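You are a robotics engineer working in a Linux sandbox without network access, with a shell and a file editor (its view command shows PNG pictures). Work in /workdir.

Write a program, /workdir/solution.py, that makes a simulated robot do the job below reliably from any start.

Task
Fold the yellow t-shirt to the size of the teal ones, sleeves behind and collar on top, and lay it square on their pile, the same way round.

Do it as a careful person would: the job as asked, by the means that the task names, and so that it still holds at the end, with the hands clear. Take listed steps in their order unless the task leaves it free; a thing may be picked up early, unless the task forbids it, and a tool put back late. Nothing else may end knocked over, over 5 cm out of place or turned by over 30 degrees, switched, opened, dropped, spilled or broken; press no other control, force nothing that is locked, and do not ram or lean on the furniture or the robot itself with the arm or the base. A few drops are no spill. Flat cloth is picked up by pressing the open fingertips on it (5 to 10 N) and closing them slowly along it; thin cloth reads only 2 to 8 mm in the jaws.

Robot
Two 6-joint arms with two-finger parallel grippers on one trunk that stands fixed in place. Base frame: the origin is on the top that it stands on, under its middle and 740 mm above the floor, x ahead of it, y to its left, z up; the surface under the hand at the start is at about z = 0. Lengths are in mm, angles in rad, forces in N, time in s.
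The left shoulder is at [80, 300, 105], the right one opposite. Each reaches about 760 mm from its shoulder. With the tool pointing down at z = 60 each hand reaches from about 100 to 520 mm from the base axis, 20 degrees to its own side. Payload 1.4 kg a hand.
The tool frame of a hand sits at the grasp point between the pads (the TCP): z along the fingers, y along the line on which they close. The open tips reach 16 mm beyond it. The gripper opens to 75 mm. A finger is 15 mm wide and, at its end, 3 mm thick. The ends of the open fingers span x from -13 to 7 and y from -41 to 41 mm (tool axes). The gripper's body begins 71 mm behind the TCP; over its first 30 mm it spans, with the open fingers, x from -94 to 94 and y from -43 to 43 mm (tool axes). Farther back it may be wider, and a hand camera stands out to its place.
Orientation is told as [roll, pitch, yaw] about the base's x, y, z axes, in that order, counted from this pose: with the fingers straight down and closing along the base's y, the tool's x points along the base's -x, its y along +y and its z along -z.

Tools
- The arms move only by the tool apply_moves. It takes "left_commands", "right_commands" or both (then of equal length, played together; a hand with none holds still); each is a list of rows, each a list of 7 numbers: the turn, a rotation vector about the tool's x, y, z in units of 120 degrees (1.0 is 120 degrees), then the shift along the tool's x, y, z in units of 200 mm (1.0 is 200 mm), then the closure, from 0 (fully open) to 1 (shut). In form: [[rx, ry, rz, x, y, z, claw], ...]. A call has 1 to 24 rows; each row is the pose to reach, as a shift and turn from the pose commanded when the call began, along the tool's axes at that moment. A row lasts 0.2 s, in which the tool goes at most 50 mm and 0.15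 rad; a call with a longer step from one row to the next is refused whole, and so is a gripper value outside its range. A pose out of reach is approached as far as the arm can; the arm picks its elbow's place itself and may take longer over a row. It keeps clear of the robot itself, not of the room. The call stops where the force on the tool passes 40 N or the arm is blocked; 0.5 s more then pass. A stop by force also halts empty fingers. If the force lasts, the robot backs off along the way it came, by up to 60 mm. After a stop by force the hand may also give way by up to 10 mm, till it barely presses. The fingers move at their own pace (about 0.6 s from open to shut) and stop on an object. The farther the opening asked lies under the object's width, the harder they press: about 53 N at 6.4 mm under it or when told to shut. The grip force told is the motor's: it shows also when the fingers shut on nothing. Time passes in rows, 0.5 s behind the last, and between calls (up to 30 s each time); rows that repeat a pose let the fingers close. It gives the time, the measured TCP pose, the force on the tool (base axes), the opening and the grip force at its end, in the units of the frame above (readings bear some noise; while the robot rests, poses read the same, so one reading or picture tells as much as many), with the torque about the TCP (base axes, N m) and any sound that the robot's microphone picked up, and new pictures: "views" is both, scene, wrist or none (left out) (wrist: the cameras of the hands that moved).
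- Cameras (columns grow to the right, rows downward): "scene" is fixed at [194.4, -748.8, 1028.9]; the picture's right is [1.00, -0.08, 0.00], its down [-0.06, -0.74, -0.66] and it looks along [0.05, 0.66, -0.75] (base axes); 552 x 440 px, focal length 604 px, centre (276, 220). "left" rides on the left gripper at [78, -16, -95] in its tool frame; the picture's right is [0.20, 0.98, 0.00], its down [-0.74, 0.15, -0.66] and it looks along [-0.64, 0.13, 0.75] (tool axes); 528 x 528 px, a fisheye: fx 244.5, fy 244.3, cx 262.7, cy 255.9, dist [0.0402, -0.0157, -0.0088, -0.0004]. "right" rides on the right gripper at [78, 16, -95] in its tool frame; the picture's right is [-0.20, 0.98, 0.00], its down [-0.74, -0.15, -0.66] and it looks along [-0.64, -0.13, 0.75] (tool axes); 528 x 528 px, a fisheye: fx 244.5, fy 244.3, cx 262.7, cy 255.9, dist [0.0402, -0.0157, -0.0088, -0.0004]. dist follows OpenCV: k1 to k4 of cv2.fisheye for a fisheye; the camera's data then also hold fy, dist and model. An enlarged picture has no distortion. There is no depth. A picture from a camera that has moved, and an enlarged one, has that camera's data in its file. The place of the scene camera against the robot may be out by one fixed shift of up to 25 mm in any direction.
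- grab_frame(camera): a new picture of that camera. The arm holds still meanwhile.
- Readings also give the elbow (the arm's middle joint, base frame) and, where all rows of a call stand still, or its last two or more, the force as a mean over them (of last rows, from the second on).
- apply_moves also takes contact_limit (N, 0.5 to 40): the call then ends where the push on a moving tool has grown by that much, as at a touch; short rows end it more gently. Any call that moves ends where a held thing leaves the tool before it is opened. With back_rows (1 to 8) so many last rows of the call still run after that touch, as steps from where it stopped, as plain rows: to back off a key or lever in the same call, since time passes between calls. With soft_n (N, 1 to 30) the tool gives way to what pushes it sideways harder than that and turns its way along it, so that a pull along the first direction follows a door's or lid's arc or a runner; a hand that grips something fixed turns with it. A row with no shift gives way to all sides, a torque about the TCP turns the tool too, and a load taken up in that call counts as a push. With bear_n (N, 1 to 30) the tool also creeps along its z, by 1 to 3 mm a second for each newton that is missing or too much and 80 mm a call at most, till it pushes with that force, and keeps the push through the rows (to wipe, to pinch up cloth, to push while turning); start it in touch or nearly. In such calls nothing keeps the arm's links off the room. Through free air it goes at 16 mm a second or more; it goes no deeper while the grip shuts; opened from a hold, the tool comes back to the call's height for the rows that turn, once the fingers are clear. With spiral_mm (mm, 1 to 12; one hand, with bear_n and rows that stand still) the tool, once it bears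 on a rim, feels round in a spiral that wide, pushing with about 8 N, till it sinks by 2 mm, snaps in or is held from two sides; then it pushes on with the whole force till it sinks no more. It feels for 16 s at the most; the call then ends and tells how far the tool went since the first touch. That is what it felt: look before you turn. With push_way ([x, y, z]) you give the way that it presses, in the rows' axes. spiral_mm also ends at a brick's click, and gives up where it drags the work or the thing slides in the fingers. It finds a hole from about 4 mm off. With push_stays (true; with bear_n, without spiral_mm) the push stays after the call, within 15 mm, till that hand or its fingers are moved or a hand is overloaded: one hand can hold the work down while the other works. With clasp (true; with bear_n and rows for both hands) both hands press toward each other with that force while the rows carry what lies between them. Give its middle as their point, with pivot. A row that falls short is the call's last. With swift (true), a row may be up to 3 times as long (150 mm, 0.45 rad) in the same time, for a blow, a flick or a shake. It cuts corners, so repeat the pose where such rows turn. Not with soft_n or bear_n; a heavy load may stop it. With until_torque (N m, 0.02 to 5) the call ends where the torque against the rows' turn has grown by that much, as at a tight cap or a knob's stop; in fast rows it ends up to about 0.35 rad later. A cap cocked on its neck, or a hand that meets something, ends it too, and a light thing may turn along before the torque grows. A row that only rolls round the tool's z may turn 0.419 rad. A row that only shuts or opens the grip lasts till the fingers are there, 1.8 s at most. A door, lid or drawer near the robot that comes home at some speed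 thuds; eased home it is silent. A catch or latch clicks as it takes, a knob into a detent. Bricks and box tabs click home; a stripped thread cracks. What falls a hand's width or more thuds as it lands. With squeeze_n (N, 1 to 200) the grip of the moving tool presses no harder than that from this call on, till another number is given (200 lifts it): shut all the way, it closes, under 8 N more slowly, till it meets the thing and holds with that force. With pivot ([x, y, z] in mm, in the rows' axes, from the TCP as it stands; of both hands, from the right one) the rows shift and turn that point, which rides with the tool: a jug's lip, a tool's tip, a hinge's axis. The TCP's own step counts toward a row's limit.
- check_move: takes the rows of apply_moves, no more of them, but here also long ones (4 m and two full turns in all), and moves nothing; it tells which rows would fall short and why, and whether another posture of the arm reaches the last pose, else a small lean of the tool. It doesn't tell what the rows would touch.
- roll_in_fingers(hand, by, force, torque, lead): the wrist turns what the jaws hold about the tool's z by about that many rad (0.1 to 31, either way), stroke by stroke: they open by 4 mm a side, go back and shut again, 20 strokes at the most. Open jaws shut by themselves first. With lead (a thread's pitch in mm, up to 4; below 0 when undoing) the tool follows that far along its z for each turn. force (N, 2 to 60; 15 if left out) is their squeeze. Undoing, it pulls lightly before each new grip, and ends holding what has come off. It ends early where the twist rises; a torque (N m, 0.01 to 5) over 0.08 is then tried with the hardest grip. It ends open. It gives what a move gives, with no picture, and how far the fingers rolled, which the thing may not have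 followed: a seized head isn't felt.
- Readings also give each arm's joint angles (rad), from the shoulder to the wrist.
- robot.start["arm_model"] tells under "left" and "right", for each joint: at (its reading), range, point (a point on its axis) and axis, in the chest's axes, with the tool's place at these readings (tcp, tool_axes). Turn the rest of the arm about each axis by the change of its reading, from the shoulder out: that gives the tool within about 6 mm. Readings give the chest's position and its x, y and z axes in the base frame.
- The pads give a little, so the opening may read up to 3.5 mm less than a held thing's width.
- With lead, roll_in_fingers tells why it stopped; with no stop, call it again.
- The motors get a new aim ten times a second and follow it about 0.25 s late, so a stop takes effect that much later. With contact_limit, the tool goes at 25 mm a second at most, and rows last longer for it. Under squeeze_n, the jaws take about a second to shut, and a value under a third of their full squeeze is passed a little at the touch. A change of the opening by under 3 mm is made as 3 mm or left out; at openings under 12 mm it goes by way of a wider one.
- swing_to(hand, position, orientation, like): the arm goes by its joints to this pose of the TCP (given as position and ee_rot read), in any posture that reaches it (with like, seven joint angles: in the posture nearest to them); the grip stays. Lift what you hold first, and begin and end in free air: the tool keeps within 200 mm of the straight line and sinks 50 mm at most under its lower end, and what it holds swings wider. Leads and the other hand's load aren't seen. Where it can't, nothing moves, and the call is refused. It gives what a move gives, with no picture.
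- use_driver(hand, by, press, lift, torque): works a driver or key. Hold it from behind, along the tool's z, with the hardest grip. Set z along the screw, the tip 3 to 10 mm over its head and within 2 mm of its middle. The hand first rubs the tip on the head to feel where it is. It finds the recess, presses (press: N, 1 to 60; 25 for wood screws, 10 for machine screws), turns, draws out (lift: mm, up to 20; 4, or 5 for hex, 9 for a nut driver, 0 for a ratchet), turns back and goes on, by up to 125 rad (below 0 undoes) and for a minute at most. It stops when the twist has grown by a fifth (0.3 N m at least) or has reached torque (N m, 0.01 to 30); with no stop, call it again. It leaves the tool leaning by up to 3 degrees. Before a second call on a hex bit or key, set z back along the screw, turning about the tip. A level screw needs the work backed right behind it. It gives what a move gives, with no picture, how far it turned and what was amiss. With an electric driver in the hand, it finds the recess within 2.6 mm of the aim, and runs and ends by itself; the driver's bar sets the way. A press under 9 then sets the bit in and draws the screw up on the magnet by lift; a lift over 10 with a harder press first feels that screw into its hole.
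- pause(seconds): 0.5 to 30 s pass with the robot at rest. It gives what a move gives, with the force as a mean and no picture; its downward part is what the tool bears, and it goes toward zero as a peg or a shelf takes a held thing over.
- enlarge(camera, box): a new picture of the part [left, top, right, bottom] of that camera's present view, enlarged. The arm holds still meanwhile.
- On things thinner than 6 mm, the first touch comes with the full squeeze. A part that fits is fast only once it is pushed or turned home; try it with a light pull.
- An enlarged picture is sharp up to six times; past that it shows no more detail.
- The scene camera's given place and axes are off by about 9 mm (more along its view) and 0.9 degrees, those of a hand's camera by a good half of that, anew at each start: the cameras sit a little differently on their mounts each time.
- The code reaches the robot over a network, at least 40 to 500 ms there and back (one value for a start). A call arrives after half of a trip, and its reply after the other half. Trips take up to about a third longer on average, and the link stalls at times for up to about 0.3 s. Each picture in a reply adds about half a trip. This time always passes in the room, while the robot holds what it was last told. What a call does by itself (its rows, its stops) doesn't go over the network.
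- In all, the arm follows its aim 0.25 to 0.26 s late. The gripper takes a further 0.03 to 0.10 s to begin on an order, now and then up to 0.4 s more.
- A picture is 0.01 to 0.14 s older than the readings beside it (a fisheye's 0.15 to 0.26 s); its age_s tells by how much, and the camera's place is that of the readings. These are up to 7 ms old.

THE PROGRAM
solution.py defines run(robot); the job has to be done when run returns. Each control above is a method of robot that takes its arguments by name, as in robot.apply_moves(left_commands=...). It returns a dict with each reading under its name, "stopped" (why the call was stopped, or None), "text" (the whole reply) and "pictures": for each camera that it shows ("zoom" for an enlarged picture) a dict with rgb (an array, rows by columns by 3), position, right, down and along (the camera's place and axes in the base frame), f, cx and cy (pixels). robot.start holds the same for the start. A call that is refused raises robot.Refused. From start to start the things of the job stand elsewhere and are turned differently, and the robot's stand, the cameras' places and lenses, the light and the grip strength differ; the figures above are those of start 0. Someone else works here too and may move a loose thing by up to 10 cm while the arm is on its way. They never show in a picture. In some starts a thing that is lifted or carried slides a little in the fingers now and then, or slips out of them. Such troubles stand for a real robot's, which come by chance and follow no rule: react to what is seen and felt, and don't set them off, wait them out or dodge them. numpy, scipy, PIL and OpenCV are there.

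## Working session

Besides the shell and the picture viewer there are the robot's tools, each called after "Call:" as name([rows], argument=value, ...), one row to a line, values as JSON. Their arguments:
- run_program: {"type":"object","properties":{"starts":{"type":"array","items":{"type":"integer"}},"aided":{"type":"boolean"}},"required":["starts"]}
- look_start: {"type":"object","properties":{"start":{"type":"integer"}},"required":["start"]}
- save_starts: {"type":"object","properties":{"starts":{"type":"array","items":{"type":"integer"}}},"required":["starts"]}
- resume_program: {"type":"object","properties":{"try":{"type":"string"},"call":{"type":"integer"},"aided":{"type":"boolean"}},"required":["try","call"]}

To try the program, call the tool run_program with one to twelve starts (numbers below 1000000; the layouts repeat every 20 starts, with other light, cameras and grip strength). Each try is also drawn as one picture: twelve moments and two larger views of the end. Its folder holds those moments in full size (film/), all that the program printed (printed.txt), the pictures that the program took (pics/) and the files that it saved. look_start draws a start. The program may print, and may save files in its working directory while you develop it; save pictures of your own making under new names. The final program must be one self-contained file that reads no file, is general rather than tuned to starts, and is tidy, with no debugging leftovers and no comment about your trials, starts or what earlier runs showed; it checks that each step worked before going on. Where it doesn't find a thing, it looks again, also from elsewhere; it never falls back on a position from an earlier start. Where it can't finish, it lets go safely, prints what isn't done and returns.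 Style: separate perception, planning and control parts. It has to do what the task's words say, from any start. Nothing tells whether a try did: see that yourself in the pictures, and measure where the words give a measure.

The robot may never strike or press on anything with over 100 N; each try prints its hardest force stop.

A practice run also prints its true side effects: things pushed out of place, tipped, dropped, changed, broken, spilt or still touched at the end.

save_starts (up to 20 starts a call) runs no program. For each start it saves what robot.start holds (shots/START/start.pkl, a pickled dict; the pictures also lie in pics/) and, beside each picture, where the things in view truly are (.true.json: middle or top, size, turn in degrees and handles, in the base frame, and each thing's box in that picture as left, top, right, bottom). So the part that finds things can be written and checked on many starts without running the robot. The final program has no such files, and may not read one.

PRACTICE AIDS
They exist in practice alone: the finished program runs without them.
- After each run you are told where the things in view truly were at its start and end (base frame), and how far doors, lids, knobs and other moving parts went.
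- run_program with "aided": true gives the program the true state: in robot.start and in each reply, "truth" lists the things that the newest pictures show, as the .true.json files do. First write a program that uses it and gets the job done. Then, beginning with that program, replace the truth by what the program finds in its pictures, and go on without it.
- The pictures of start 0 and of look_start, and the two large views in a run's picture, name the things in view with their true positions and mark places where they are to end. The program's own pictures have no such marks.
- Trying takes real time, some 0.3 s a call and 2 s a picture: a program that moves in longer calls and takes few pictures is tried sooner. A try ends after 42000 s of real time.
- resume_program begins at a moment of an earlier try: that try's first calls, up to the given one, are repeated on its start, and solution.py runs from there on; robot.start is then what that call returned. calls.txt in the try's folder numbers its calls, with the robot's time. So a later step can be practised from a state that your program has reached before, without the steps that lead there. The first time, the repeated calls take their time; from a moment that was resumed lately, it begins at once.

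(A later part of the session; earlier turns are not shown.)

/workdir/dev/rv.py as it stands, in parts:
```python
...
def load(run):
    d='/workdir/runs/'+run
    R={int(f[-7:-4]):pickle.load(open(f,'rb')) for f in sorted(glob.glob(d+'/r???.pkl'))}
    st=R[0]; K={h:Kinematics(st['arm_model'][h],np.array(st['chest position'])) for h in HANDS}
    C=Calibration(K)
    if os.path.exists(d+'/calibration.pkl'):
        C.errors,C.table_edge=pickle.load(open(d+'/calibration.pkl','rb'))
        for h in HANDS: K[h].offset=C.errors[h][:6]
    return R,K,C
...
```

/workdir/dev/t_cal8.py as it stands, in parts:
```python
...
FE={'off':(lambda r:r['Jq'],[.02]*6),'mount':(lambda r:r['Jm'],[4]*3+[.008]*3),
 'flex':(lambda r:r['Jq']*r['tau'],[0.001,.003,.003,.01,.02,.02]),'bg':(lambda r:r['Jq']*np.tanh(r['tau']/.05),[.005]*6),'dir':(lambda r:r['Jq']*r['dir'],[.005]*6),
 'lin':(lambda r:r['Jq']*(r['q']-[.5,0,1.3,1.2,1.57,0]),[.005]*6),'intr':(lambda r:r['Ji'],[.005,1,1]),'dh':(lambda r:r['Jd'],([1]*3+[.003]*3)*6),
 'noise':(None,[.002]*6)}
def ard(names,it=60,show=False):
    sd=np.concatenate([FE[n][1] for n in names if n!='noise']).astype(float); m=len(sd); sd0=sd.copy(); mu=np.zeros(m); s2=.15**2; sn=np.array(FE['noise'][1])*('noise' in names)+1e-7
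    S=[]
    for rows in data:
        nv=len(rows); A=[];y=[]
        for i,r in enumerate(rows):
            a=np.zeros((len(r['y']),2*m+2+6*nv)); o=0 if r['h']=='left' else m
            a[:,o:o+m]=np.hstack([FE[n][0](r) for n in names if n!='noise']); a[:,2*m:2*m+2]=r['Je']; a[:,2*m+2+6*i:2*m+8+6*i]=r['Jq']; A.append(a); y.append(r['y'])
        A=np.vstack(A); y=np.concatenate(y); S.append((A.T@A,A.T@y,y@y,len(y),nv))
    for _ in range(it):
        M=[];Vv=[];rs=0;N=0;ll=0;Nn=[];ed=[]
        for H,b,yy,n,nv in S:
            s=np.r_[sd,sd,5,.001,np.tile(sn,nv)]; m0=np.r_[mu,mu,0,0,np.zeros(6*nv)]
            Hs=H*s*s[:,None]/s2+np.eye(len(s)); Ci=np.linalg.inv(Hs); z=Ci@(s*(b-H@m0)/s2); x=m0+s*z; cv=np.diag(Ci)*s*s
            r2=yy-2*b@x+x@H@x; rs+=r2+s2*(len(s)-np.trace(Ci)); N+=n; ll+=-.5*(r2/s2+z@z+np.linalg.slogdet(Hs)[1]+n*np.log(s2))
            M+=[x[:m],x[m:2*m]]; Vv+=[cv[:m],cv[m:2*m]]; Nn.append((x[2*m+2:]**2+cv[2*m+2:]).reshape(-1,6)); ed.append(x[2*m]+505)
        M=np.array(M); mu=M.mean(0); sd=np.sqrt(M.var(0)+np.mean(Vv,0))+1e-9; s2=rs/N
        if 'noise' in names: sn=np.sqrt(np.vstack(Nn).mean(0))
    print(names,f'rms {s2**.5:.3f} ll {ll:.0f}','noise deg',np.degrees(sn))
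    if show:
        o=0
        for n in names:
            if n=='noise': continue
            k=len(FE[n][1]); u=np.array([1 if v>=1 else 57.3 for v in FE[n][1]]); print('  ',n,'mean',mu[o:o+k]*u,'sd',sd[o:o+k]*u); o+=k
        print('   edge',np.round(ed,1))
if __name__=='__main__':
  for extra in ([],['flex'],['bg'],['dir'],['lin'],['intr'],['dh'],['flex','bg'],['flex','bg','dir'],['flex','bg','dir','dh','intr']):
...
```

```bash
cd /workdir/dev; python3 - <<'E'
from t_cal8 import *
FE['dh']=(lambda r:r['Jd'],([1]*3+[.01]*3)*6)
FE['tilt']=(lambda r:r['Jd'][:,[6*j+3+k for j in range(6) for k in range(3)]],[.015]*18)
FE['shift']=(lambda r:r['Jd'][:,[6*j+k for j in range(6) for k in range(3)]],[1]*18)
FE['base']=(lambda r:r['Jd'][:,:6],[1,1,1,.01,.01,.01])
ard(['off','mount','noise','base','flex','bg','dir','intr'],100)
ard(['off','mount','noise','tilt','flex','bg','dir','intr'],100)
ard(['off','mount','noise','shift','flex','bg','dir','intr'],100)
ard(['off','mount','noise','tilt','shift','flex','bg','dir','intr'],300,True)
E
```

```text
['off', 'mount', 'noise', 'base', 'flex', 'bg', 'dir', 'intr'] rms 0.104 ll 9737 noise deg [0.17 0.13 0.04 0.07 0.28 0.19]
['off', 'mount', 'noise', 'tilt', 'flex', 'bg', 'dir', 'intr'] rms 0.103 ll 9229 noise deg [0.4  0.15 0.32 0.35 0.57 0.47]
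['off', 'mount', 'noise', 'shift', 'flex', 'bg', 'dir', 'intr'] rms 0.104 ll 9816 noise deg [0.12 0.04 0.03 0.11 0.34 0.15]
['off', 'mount', 'noise', 'tilt', 'shift', 'flex', 'bg', 'dir', 'intr'] rms 0.106 ll 10082 noise deg [0.01 0.03 0.01 0.06 0.07 0.05]
   off mean [-0.05  0.59 -0.11 -1.79 -0.2   0.22] sd [0.08 0.11 0.06 2.35 0.89 1.12]
   mount mean [-0.99  3.9   0.98 -0.02 -0.7   0.81] sd [5.57 2.59 5.01 0.35 0.19 0.38]
   tilt mean [-0.17 -0.96 -0.2   0.07  1.14 -0.18  0.14  0.12  0.27 -0.02  1.73 -0.14  0.27 -0.44  0.11  0.27 -0.    0.84] sd [0.19 0.44 0.08 0.01 0.32 0.34 0.   0.06 0.02 0.01 0.26 0.01 0.45 0.24 0.01 0.45 0.05 1.21]
   shift mean [ 3.78 -1.45  1.19 -6.97  0.16  1.19  0.58  0.16 -1.45 -1.86  0.16  3.16 -0.46  0.16 -0.52 -0.46 -0.78  0.35] sd [9.44 1.48 0.99 0.82 0.26 0.99 0.14 0.26 0.12 1.01 0.26 0.61 0.14 0.26 0.23 0.14 0.13 0.6 ]
   flex mean [ 0.   -0.16  0.11  0.32  0.72  0.99] sd [0.06 0.03 0.01 0.01 0.02 0.21]
   bg mean [ 0.   -0.   -0.21  0.33  0.07 -0.01] sd [0.29 0.11 0.06 0.05 0.   0.01]
   dir mean [-0.09 -0.03 -0.31 -0.12 -0.01 -0.02] sd [0.  0.  0.1 0.  0.  0. ]
   intr mean [0.05 0.15 0.65] sd [0.01 0.02 0.03]
   edge [509.8 509.9 510.2 510.5 510.2 509.2 510.8 510.1 510.1 509.9 509.8 510. ]
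```

```bash
cd /workdir/dev; python3 - <<'E'
import t_cal8,re
src=open('t_cal8.py').read().split("if __name__")[0].replace("print('   edge',np.round(ed,1))","print('   edge',np.round(ed,1)); ard.M=M")
exec(src)
FE['bshift']=(lambda r:r['Jd'][:,:3],[10,2,2]); FE['btilt']=(lambda r:r['Jd'][:,3:5],[.01]*2)
FE['sh2']=(lambda r:r['Jd'][:,6:9],[5,2,2]); FE['wt']=(lambda r:r['Jd'][:,[15,17,21,23,27,29,33,34]],[.005]*8)
ard(['bshift','btilt','off','mount','noise','flex','bg','dir','intr'],200,True)
M=ard.M
for n,k in zip((0,2,5,8,9,10,1,3,4,13,15,17),range(12)):
    st=pickle.load(open(f'../runs/006_start{n}/r000.pkl','rb'))
    print(n,M[2*k][:3],M[2*k+1][:3],np.degrees(M[2*k][3:5]),np.degrees(M[2*k+1][3:5]),st['chest position'],np.array(st['arm_model']['left']['point'][:2]).ravel(),st['left_elbow'])
ard(['bshift','btilt','sh2','off','mount','noise','flex','bg','dir','intr'],200,True)
E
```

```text
['bshift', 'btilt', 'off', 'mount', 'noise', 'flex', 'bg', 'dir', 'intr'] rms 0.104 ll 9735 noise deg [0.16 0.13 0.03 0.07 0.26 0.19]
   bshift mean [ 0.85 -0.79  1.96] sd [9.45 1.78 1.92]
   btilt mean [ 0.   -0.43] sd [0.24 0.35]
   off mean [-0.08  0.87 -0.12  1.27 -0.13  0.15] sd [0.35 0.24 0.15 2.26 1.14 1.46]
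   mount mean [-1.18  1.67  2.48 -0.09 -0.03  0.01] sd [5.6  2.55 4.97 0.35 0.24 0.47]
   flex mean [ 0.   -0.2   0.26  0.38 -0.19 -1.31] sd [0.06 0.03 0.04 0.08 0.04 0.21]
   bg mean [ 0.    0.16 -0.35 -1.4   0.12 -0.15] sd [0.29 0.2  0.13 0.12 0.01 0.01]
   dir mean [-0.04  0.02 -0.43 -0.16  0.03 -0.16] sd [0.01 0.01 0.06 0.   0.01 0.01]
   intr mean [-0.    0.09  0.37] sd [0.03 0.24 0.09]
   edge [509.  508.9 509.2 509.5 509.  508.7 509.6 509.  509.1 508.9 509.1 509. ]
0 [12.05  0.65 -0.38] [ 3.05 -2.    3.28] [ 0.08 -0.66] [-0.26 -0.5 ] [0.1, -0.1, 105.0] [ 60.  300.  -40.9  80.  299.8   0. ] [193.9, 299.1, 343.0]
2 [7.68 0.26 0.3 ] [-15.1   -0.75   3.88] [ 0.19 -0.53] [-0.17 -0.49] [0.2, 0.1, 104.9] [ 60.  300.  -40.9  80.  299.8   0. ] [194.9, 299.2, 343.1]
5 [-2.31  1.46  1.5 ] [ 4.2  -3.19  1.69] [0.01 0.12] [-0.19 -0.87] [-0.1, -0.2, 104.8] [ 60.  300.  -40.9  80.  299.8   0. ] [194.1, 299.2, 343.0]
8 [-0.71 -1.25  0.61] [-18.69  -3.13   4.96] [ 0.08 -0.63] [ 0.06 -0.34] [0.1, -0.1, 105.1] [ 60.  300.  -40.9  80.  299.8   0. ] [194.9, 299.0, 343.0]
9 [8.6  0.11 2.48] [ 5.31 -2.9   3.62] [0.38 0.03] [-0.15 -0.6 ] [0.0, -0.0, 104.9] [ 60.  300.  -40.9  80.  299.8   0. ] [193.9, 299.2, 342.9]
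10 [15.78 -0.94 -0.68] [18.85 -0.39  0.24] [ 0.15 -0.13] [0.48 0.25] [0.1, -0.0, 105.0] [ 60.  300.  -40.9  80.  299.8   0. ] [193.9, 299.0, 343.1]
1 [-10.44  -0.76   3.19] [-12.33  -2.07   5.2 ] [ 0.25 -0.01] [-0.25 -0.38] [-0.0, 0.1, 104.9] [ 60.  300.  -40.9  80.  299.8   0. ] [193.9, 298.9, 343.0]
3 [-8.36  3.17  3.52] [-5.29 -2.7   2.91] [ 0.2 -0.4] [-0.32 -0.82] [0.1, 0.1, 104.9] [ 60.  300.  -40.9  80.  299.8   0. ] [193.8, 299.2, 343.1]
4 [7.35 1.94 0.15] [-7.71 -1.    2.63] [ 0.17 -0.67] [-0.07 -0.66] [0.1, 0.1, 104.9] [ 60.  300.  -40.9  80.  299.8   0. ] [194.1, 299.0, 343.0]
13 [3.48 2.18 0.09] [ 4.94 -3.38  2.45] [ 0.14 -0.04] [-0.31 -0.56] [-0.1, -0.0, 105.0] [ 60.  300.  -40.9  80.  299.8   0. ] [194.0, 298.9, 343.1]
15 [-5.93 -1.88  0.25] [ 5.09 -0.44  2.42] [-0.05 -0.37] [-0.31 -1.01] [0.1, 0.1, 105.1] [ 60.  300.  -40.9  80.  299.9   0. ] [194.1, 299.1, 342.9]
17 [ 4.82 -1.28 -1.59] [ 6.08 -0.76  4.39] [ 0.11 -0.5 ] [-0.13 -0.55] [-0.0, 0.1, 105.0] [ 60.  300.  -40.9  80.  299.8   0. ] [194.1, 299.0, 343.0]
['bshift', 'btilt', 'sh2', 'off', 'mount', 'noise', 'flex', 'bg', 'dir', 'intr'] rms 0.106 ll 9973 noise deg [0.02 0.16 0.02 0.05 0.07 0.06]
   bshift mean [ 4.41 -0.45  0.89] sd [9.63 1.49 1.34]
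   btilt mean [ 0.05 -1.03] sd [0.16 0.37]
   sh2 mean [-8.79 -0.11  0.89] sd [1.18 1.31 1.34]
   off mean [-0.14  2.35 -1.28 -0.95 -0.25  0.12] sd [0.36 0.31 0.15 2.27 1.15 1.47]
   mount mean [-1.23  1.81  0.99 -0.15 -0.06  0.05] sd [5.58 2.56 4.97 0.35 0.14 0.45]
   flex mean [ 0.   -0.18  0.27  0.68  0.18  0.72] sd [0.06 0.01 0.02 0.09 0.02 0.59]
   bg mean [ 0.    0.5  -0.58  0.64  0.12 -0.03] sd [0.29 0.23 0.14 0.11 0.01 0.04]
   dir mean [-0.12  0.   -0.04 -0.01 -0.05 -0.01] sd [0.01 0.01 0.01 0.   0.   0.02]
   intr mean [0.04 0.07 0.54] sd [0.02 0.03 0.04]
   edge [509.7 509.5 510.1 510.5 509.8 509.4 510.9 510.  509.9 509.9 510.  510. ]
```

```bash
cd /workdir; ls; ls src dev runs; wc -l src/*.py dev/*.py
```

```text
dev
pics
runs
shots
solution.py
src
start0
dev:
ba.py
build.py
cam0.py
ctl0.py
e1.py
e2.py
e3.py
f3.py
fake.py
kin.py
logbot.py
mont.py
rv.py
t_cal.py
t_cal2.py
t_cal3.py
t_cal4.py
t_cal5.py
t_cal6.py
t_cal7.py
t_cal8.py
t_design.py
t_kin.py
t_look.py
t_look2.py
t_look3.py
t_o.py
t_o2.py
t_ov.py
t_reach.py
t_tips.py
t_v.py
t_z.py

runs:
002_start1
003_start0
004_start8
005_start0
005_start1
005_start10
005_start16
005_start19
005_start8
006_start0
006_start1
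006_start10
006_start13
006_start15
006_start17
006_start2
006_start3
006_start4
006_start5
006_start8
006_start9

src:
a_geom.py
b_calib.py
e_motion.py
g_control.py
h_skills.py
  182 src/a_geom.py
  219 src/b_calib.py
  103 src/e_motion.py
  113 src/g_control.py
   86 src/h_skills.py
  106 dev/ba.py
    4 dev/build.py
   29 dev/cam0.py
  107 dev/ctl0.py
   14 dev/e1.py
   25 dev/e2.py
   92 dev/e3.py
   12 dev/f3.py
   45 dev/fake.py
   87 dev/kin.py
   49 dev/logbot.py
   11 dev/mont.py
   28 dev/rv.py
   11 dev/t_cal.py
   18 dev/t_cal2.py
   25 dev/t_cal3.py
   29 dev/t_cal4.py
   38 dev/t_cal5.py
   13 dev/t_cal6.py
   29 dev/t_cal7.py
   36 dev/t_cal8.py
   55 dev/t_design.py
   23 dev/t_kin.py
   24 dev/t_look.py
   20 dev/t_look2.py
   22 dev/t_look3.py
   17 dev/t_o.py
   12 dev/t_o2.py
    6 dev/t_ov.py
   15 dev/t_reach.py
   22 dev/t_tips.py
   21 dev/t_v.py
   12 dev/t_z.py
 1760 total
```

```bash
cd /workdir; cat src/a_geom.py src/b_calib.py
```

```text
"""Folds a crumpled t-shirt with two arms and lays it on a pile of folded ones.

Lengths are in mm, angles in rad, in the robot's base frame; the table top is z = 0.
"""
import itertools
import math

import cv2
import numpy as np
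from scipy.ndimage import map_coordinates
from scipy.optimize import least_squares
from scipy.spatial.transform import Rotation

LEFT, RIGHT = HANDS = ("left", "right")
DOWN = np.diag([-1.0, 1.0, -1.0])
UP = np.array([0.0, 0.0, 1.0])
FINGER_TIP = np.array([0.0, 0.0, 16.0])
CAMERA_SPOT = np.array([78.0, 0.0, -95.0])
JOINTS = [0, 1, 3, 4, 5, 6]
FULL_OPENING = 75.0


class Trouble(Exception):
    """A step did not work out; the text says which."""


# --------------------------------------------------------------------------------------
# Geometry
# --------------------------------------------------------------------------------------

def wrap(angle):
    return (angle + math.pi) % (2 * math.pi) - math.pi


def unit(v):
    v = np.asarray(v, float)
    return v / (np.linalg.norm(v, axis=-1, keepdims=True) + 1e-12)


def heading(v):
    return math.atan2(v[1], v[0])


def direction(angle):
    return np.array([math.cos(angle), math.sin(angle)])


def across(v):
    """The plane vector turned a quarter turn counter-clockwise."""
    v = np.asarray(v, float)
    return np.stack([-v[..., 1], v[..., 0]], -1)


def at_height(p, z):
    return np.array([p[0], p[1], z], float)


def about(axis, angle):
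    """Rotation about the coordinate axis 0, 1 or 2."""
    c, s = math.cos(angle), math.sin(angle)
    i, j = (axis + 1) % 3, (axis + 2) % 3
    R = np.eye(3)
    R[i, i], R[i, j], R[j, i], R[j, j] = c, -s, s, c
    return R


def turned(rotvec):
    return Rotation.from_rotvec(rotvec).as_matrix()


def from_rpy(rpy):
    return Rotation.from_euler("xyz", rpy).as_matrix() @ DOWN


def to_rpy(R):
    return Rotation.from_matrix(R @ DOWN).as_euler("xyz")


def attitude(yaw, lean):
    """Tool axes: turned by yaw about the vertical, then leaned so the fingers point along the plane vector lean."""
    yaw, lean = np.asarray(yaw, float), np.asarray(lean, float)
    shape = np.broadcast_shapes(yaw.shape, lean.shape[:-1])
    yaw, lean = np.broadcast_to(yaw, shape).ravel(), np.broadcast_to(lean, shape + (2,)).reshape(-1, 2)
    zero = np.zeros_like(yaw)
    R = turned(np.c_[lean[:, 1], -lean[:, 0], zero]) @ turned(np.c_[zero, zero, yaw]) @ DOWN
    return R.reshape(shape + (3, 3))


def yaw_and_lean(R):
    lean = unit(R[:2, 2]) * math.acos(np.clip(-R[2, 2], -1, 1))
    upright = turned([-lean[1], lean[0], 0.0]) @ R @ DOWN
    return heading(upright[:2, 0]), lean


class Kinematics:
    """Closed-form model of one arm, with its measures taken from the robot's own arm model."""

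    JOINT_STIFFNESS = np.array([80.0, 80.0, 80.0, 10.0, 10.0, 10.0])  # N m / rad

    def __init__(self, model, chest):
        points = np.array(model["point"])[JOINTS] + chest
        at = np.array(model["at"])[JOINTS]
        tool = np.array(model["tool_axes"]).T
        self.limits = np.array(model["range"])[JOINTS]
        self.side = -math.copysign(1.0, model["axis"][0][2])
        self.base = points[0, :2]
        self.shoulder_r = np.linalg.norm(points[1, :2] - self.base)
        self.shoulder_z = points[1, 2]
        self.upper = np.linalg.norm(points[2] - points[1])
        fore = points[3] - points[2]
        self.fore = np.linalg.norm(fore)
        self.fore_bend = math.atan2(np.linalg.norm(fore[:2]), fore[2]) - at[1] - at[2]
        self.neck = (points[4] - points[3]) @ tool[:, 2]
        self.hand = tool.T @ (np.array(model["tcp"]) + chest - points[3] - self.neck * tool[:, 2])
        self.hand[1] = 0.0
        self.offset = np.zeros(6)  # true joint angles less their readings

    def chain(self, q):
        """Shoulder, elbow, forearm's end, wrist centre, TCP and the tool's axes."""
        turn = about(2, -self.side * q[0])
        out = turn[:, 0]
        shoulder = at_height(self.base, self.shoulder_z) + self.shoulder_r * out
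        elbow = shoulder + self.upper * (math.sin(q[1]) * out + math.cos(q[1]) * UP)
        slope = q[1] + q[2] + self.fore_bend
        knuckle = elbow + self.fore * (math.sin(slope) * out + math.cos(slope) * UP)
        frame = turn @ about(1, q[1] + q[2] + q[3] - math.pi)
        wrist = knuckle - self.neck * frame[:, 2]
        R = frame @ about(0, self.side * (q[4] - math.pi / 2)) @ about(2, self.side * q[5]) @ DOWN
        return shoulder, elbow, knuckle, wrist, wrist + R @ self.hand, R

    def forward(self, q):
        return self.chain(q)[4:]

    def tip(self, q):
        p, R = self.forward(q)
        return p + R @ FINGER_TIP

    def inverse(self, p, R):
        """Joint angles for any array of TCP poses; the elbow stays straight where the pose is too far."""
        w = np.asarray(p) - R @ self.hand
        dx, dy = w[..., 0] - self.base[0], w[..., 1] - self.base[1]
        azimuth = np.arctan2(dy, dx)
        c, s = np.cos(azimuth)[..., None], np.sin(azimuth)[..., None]
        M = R @ DOWN
        out, side = c * M[..., 0, :] + s * M[..., 1, :], c * M[..., 1, :] - s * M[..., 0, :]
        tilt = np.arcsin(np.clip(-side[..., 2], -1, 1))
        pitch = np.arctan2(out[..., 2], M[..., 2, 2])
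        pitch = np.where(pitch > 1.5, pitch - 2 * math.pi, pitch)
        roll = np.arctan2(side[..., 0], side[..., 1])
        r = np.hypot(dx, dy) + self.neck * np.sin(pitch) - self.shoulder_r
        z = w[..., 2] + self.neck * np.cos(pitch) - self.shoulder_z
        cosine = (r * r + z * z - self.upper ** 2 - self.fore ** 2) / (2 * self.upper * self.fore)
        bend = np.arccos(np.clip(cosine, -1, 1))
        lift = np.arctan2(r, z) - np.arctan2(self.fore * np.sin(bend), self.upper + self.fore * np.cos(bend))
        elbow = bend - self.fore_bend
        return np.stack([-self.side * azimuth, lift, elbow, pitch + math.pi - lift - elbow,
                         self.side * tilt + math.pi / 2, self.side * roll], -1)

    def reach(self, tip, R):
        """Joint angles that put the fingertips there, and how far that is from being easy to reach (0: it is)."""
        p = np.asarray(tip) - R @ FINGER_TIP
        q = self.inverse(p, R)
        low, high = self.limits[:, 0] + 0.05, self.limits[:, 1] - 0.05
        low[1], low[2], high[2] = -0.85, 0.55, 2.7
        read = q - self.offset
        strain = (np.maximum(low - read, 0) + np.maximum(read - high, 0)).sum(-1)
        stretch = np.linalg.norm(p - R @ self.hand - at_height(self.base, self.shoulder_z), axis=-1)
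        strain += np.maximum(stretch - self.upper - self.fore - self.neck, 0) / 100
        camera = p + R @ CAMERA_SPOT
        strain += np.maximum(38 - camera[..., 2], 0) / 100
        return q, strain

    def give(self, q, force):
        """The joints' deflection under a force at the fingertips."""
        tip = self.tip(q)
        jacobian = np.array([self.tip(q + 1e-4 * e) - tip for e in np.eye(6)]) / 1e-4 / 1000
        return jacobian @ force / self.JOINT_STIFFNESS

    def azimuth(self, p):
        return math.atan2(p[1] - self.base[1], p[0] - self.base[0])


# --------------------------------------------------------------------------------------
# Perception: cameras and their calibration
# --------------------------------------------------------------------------------------

SHUT_HAND_OUTLINE = [[(265, 222), (175, 345), (112, 378), (115, 450), (160, 480), (160, 528), (325, 528),
                      (330, 480), (405, 450), (405, 410), (355, 400), (345, 345)]]
OPEN_HAND_OUTLINE = [[(188, 208), (40, 335), (100, 420), (165, 415), (195, 212)],
                     [(335, 232), (310, 400), (410, 430), (450, 390), (435, 340)],
                     [(95, 390), (450, 385), (410, 470), (325, 490), (325, 528), (160, 528), (110, 460)]]


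class View:
    """One picture of a hand's fisheye camera, with the camera's pose."""

    def __init__(self, reply, hand, kinematics):
        picture = reply["pictures"][hand]
        self.hand, self.kinematics = hand, kinematics
        self.rgb = np.ascontiguousarray(picture["rgb"])
        self.grey = cv2.GaussianBlur(self.rgb.astype(np.float32).mean(2), (0, 0), 0.7)
        self.focal = np.array([picture["f"], picture["fy"]])
        self.centre = np.array([picture["cx"], picture["cy"]])
        self.distortion = np.r_[np.asarray(picture["dist"])[::-1], 1.0]
        self.opening = reply[hand + "_gripper_width"]
        self.hidden = self._hidden()
        self.position = np.array(picture["position"], float)
        self.axes = Rotation.from_matrix(np.array([picture[k] for k in ("right", "down", "along")]).T).as_matrix()
        self.q = np.array(reply[hand + "_joint angles"])[JOINTS]
        tcp, tool = kinematics.forward(self.q)
        self.mount = tool.T @ (self.position - tcp), tool.T @ self.axes

    def _hidden(self):
        """Pixels behind the camera's own hand or outside the lens's circle."""
        rows, cols = self.grey.shape
        mask = np.zeros((rows, cols), np.uint8)
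        for outline in SHUT_HAND_OUTLINE if self.opening < 10 else OPEN_HAND_OUTLINE:
            cv2.fillPoly(mask, [np.array(outline)], 1)
        mask = cv2.dilate(mask if self.hand == LEFT else mask[:, ::-1].copy(), np.ones((29, 29)))
        v, u = np.mgrid[:rows, :cols]
        mask[np.hypot(u - self.centre[0], v - self.centre[1]) > 1.08 * self.focal[0]] = 1
        mask[:3] = mask[-3:] = mask[:, :3] = mask[:, -3:] = 1
        return mask

    def correct(self, errors):
        """Sets the camera's pose from the arm's errors: joint offsets, then the mount's shift and turn."""
        self.tcp, self.tool = self.kinematics.forward(self.q + errors[:6])
        self.position = self.tcp + self.tool @ (self.mount[0] + errors[6:9])
        self.axes = self.tool @ self.mount[1] @ turned(errors[9:12])

    def project(self, points, axes=None):
        v = (np.asarray(points, float) - self.position) @ (self.axes if axes is None else axes)
        r = np.hypot(v[..., 0], v[..., 1]) + 1e-9
        theta = np.minimum(np.arctan2(r, v[..., 2]), 1.4)
        return v[..., :2] * (theta * np.polyval(self.distortion, theta ** 2) / r)[..., None] * self.focal + self.centre

    def rays(self, pixels):
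        m = (np.asarray(pixels, float) - self.centre) / self.focal
        bent = theta = np.linalg.norm(m, axis=-1, keepdims=True) + 1e-9
        for _ in range(5):
            theta = bent / np.polyval(self.distortion, theta ** 2)
        return np.concatenate([m * np.sin(theta) / bent, np.cos(theta)], -1) @ self.axes.T

    def on_plane(self, pixels, z):
        rays = self.rays(pixels)
        return self.position + rays * ((z - self.position[2]) / rays[..., 2:])


def sample(image, pixels, order=1):
    return map_coordinates(image, [pixels[..., 1], pixels[..., 0]], order=order, mode="nearest")


class Calibration:
    """Finds each arm's joint offsets and its camera's mount from the arms' foot plates,
    the straightness of the table's front edge and the hand's own fingertips."""

    SPREAD = np.array([0.02, 0.02, 0.02, 0.04, 0.04, 0.04, 4.0, 4.0, 4.0, 0.008, 0.008, 0.008])
    PLATE = (35.0, 100.0)  # half the depth and half the width of a foot plate
    TIP_CORNER = (3.7, 2.6, 16.0)  # a fingertip's visible corner: tool x, y beyond the jaw's face, z

    def __init__(self, kinematics):
        self.kinematics = kinematics
        self.errors = {hand: np.zeros(12) for hand in HANDS}
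        self.table_edge = None  # x at y = 0, and slant
        self.edges, self.tips = [], []
        deep, wide = self.PLATE
        marks = []
        for arm, s in itertools.product(kinematics.values(), (1, -1)):
            x, y = arm.base
            marks += [(x + deep, y + s * k, 1, 0) for k in np.linspace(46, wide - 12, 6)]
            marks += [(x - deep, y + s * k, -1, 0) for k in np.linspace(62, wide - 12, 3)]
            marks += [(x + k, y + s * wide, 0, s) for k in np.linspace(11 - deep, deep - 11, 7)]
        self.plate_marks = np.array(marks)

    def _marks(self, edge):
        """Points on the landmarks' edges, the way to their brighter side, and which are the plates'."""
        y = np.arange(-660.0, 661.0, 40.0)
        marks = np.vstack([self.plate_marks, np.c_[edge[0] + edge[1] * y, y, -np.ones_like(y), 0 * y]])
        zero = np.zeros(len(marks))
        return np.c_[marks[:, :2], zero], np.c_[marks[:, 2:], zero], np.arange(len(marks)) < len(self.plate_marks)

    @staticmethod
    def _normals(view, points, bright, axes):
        pixels = view.project(points, axes)
        normals = unit(across(view.project(points + np.cross(bright, UP), axes) - pixels))
        towards = np.sum(normals * (view.project(points + bright, axes) - pixels), -1, keepdims=True)
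        return pixels, normals * np.sign(towards)

    def _search(self, view, span):
        """The camera's axes, turned by up to span, under which the landmarks best meet the picture's edges."""
        blurred = cv2.GaussianBlur(view.grey, (0, 0), 2.0)
        slope = np.dstack([cv2.Sobel(blurred, cv2.CV_32F, 1, 0), cv2.Sobel(blurred, cv2.CV_32F, 0, 1)])
        slope[view.hidden > 0] = 0

        def scores(edge, plates, candidates):
            points, bright, is_plate = self._marks(edge)
            points, bright = points[is_plate == plates], bright[is_plate == plates]
            normals = self._normals(view, points, bright, view.axes)[1]
            pixels = np.clip(view.project(points, candidates).round().astype(int), 0, len(slope) - 1)
            return np.clip((slope[pixels[..., 1], pixels[..., 0]] * normals).sum(-1), -20, 70).sum(-1)

        steps = np.arange(-span, span + 1e-6, 0.014)
        candidates = turned(np.array(list(itertools.product(steps, repeat=3)))) @ view.axes
        known = self.table_edge is not None
        edges = [self.table_edge] if known else [np.array([x, 0.0]) for x in np.arange(350.0, 760.0, 6.0)]
        on_plates = scores(edges[0], True, candidates)
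        best = np.argsort(-on_plates)[:len(candidates) if known else 300]
        total = np.array([on_plates[best] + scores(edge, False, candidates[best]) for edge in edges])
        i, j = np.unravel_index(total.argmax(), total.shape)
        self.table_edge = edges[i]
        return candidates[best[j]]

    def _measure(self, view, axes, span):
        """For each landmark in sight: its index, the pixel of the edge found near it and that edge's normal."""
        points, bright, _ = self._marks(self.table_edge)
        pixels, normals = self._normals(view, points, bright, axes)
        steps = np.arange(-span - 1.0, span + 1.01, 0.5)
        lines = pixels[:, None] + steps[:, None] * normals[:, None]
        profile = sample(view.grey, lines)
        rise = profile[:, 4:] - profile[:, :-4]
        peak, row = rise.argmax(1), np.arange(len(points))
        inner = np.clip(peak, 1, rise.shape[1] - 2)
        a, b, c = (rise[row, inner + k] for k in (-1, 0, 1))
        shift = steps[2:-2][inner] + 0.25 * (a - c) / np.minimum(a - 2 * b + c, -1e-6)
        good = (peak == inner) & (b > 14) & ~sample(view.hidden, lines, 0).any(1)
        good &= np.linalg.norm(points - view.position, axis=1) < 950
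        return row[good], (pixels + shift[:, None] * normals)[good], normals[good]

    def _tip_corners(self, view):
        x, beyond, z = self.TIP_CORNER
        return view.tcp + np.array([[x, s * (view.opening / 2 + beyond), z] for s in (1, -1)]) @ view.tool.T

    def add_fingertips(self, view):
        """Uses the open fingertips, where they stand out dark against the table."""
        view.correct(self.errors[view.hand])
        brightness = cv2.GaussianBlur(view.rgb.max(2).astype(np.float32), (0, 0), 0.7)
        for k, pixel in enumerate(view.project(self._tip_corners(view))):
            u, v = pixel.astype(int) - 24
            window = brightness[v:v + 68, u:u + 49]
            dark, light = np.percentile(window, [2, 60])
            labels = cv2.connectedComponents((window < (dark + light) / 2).astype(np.uint8))[1]
            rows, cols = np.nonzero((labels == np.bincount(labels[-1], labels[-1] > 0).argmax()) & (labels > 0))
            if light - dark > 40 and len(rows) and rows.min() > 1:
                self.tips.append((view, k, np.array([u + cols[rows <= rows.min() + 2].mean(), v + rows.min()])))

    def add(self, view):
        seen = sum(v.hand == view.hand for v, _ in self.edges)
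        view.correct(self.errors[view.hand])
        self.edges.append((view, self._measure(view, self._search(view, (0.14, 0.098, 0.056)[min(seen, 2)]), 5)))
        self._solve(3)

    def finish(self):
        """Measures all edges anew under the present solution and returns each arm's median misfit in pixels."""
        for span in (4, 3):
            self.edges = [(view, self._measure(view, view.axes, span)) for view, _ in self.edges]
            self._solve(3)
        points = self._marks(self.table_edge)[0]
        misfit = {}
        for hand in HANDS:
            self.kinematics[hand].offset = self.errors[hand][:6]
            gaps = np.concatenate([self._gaps(v, points, found) for v, found in self.edges if v.hand == hand])
            misfit[hand] = np.median(np.abs(gaps)) if len(gaps) > 100 else math.inf
        return misfit

    @staticmethod
    def _gaps(view, points, found, axes=None):
        index, pixels, normals = found
        return np.sum((view.project(points[index], axes) - pixels) * normals, 1)

    def _solve(self, rounds):
        scale = np.r_[self.SPREAD, self.SPREAD, 100.0, 0.004]
        prior = np.r_[np.zeros(24), self.table_edge[0], 0.0]

        def residuals(x):
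            values = prior + x * scale
            self.errors, self.table_edge = {LEFT: values[:12], RIGHT: values[12:24]}, values[24:]
            points = self._marks(self.table_edge)[0]
            for view in {v for v, *_ in self.edges + self.tips}:
                view.correct(self.errors[view.hand])
            gaps = [self._gaps(view, points, found) for view, found in self.edges]
            gaps += [2 * (view.project(self._tip_corners(view)[k]) - pixel) for view, k, pixel in self.tips]
            gaps = np.concatenate(gaps)
            return np.r_[x, 0.6 * gaps / (1 + gaps ** 2) ** 0.25]

        start = (np.r_[self.errors[LEFT], self.errors[RIGHT], self.table_edge] - prior) / scale
        residuals(least_squares(residuals, start, diff_step=None, max_nfev=rounds + 1).x)

    def view(self, reply, hand):
        """A calibrated view, trimmed on the landmarks that it shows."""
        view = View(reply, hand, self.kinematics[hand])
        view.correct(self.errors[hand])
        points, found = self._marks(self.table_edge)[0], self._measure(view, view.axes, 4)

        def residuals(x):
            gaps = self._gaps(view, points, found, turned(x * 0.004) @ view.axes)
            return np.r_[x, gaps / (1 + gaps ** 2) ** 0.25]

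        view.axes = turned(least_squares(residuals, np.zeros(3), max_nfev=5).x * 0.004) @ view.axes
        return view
```

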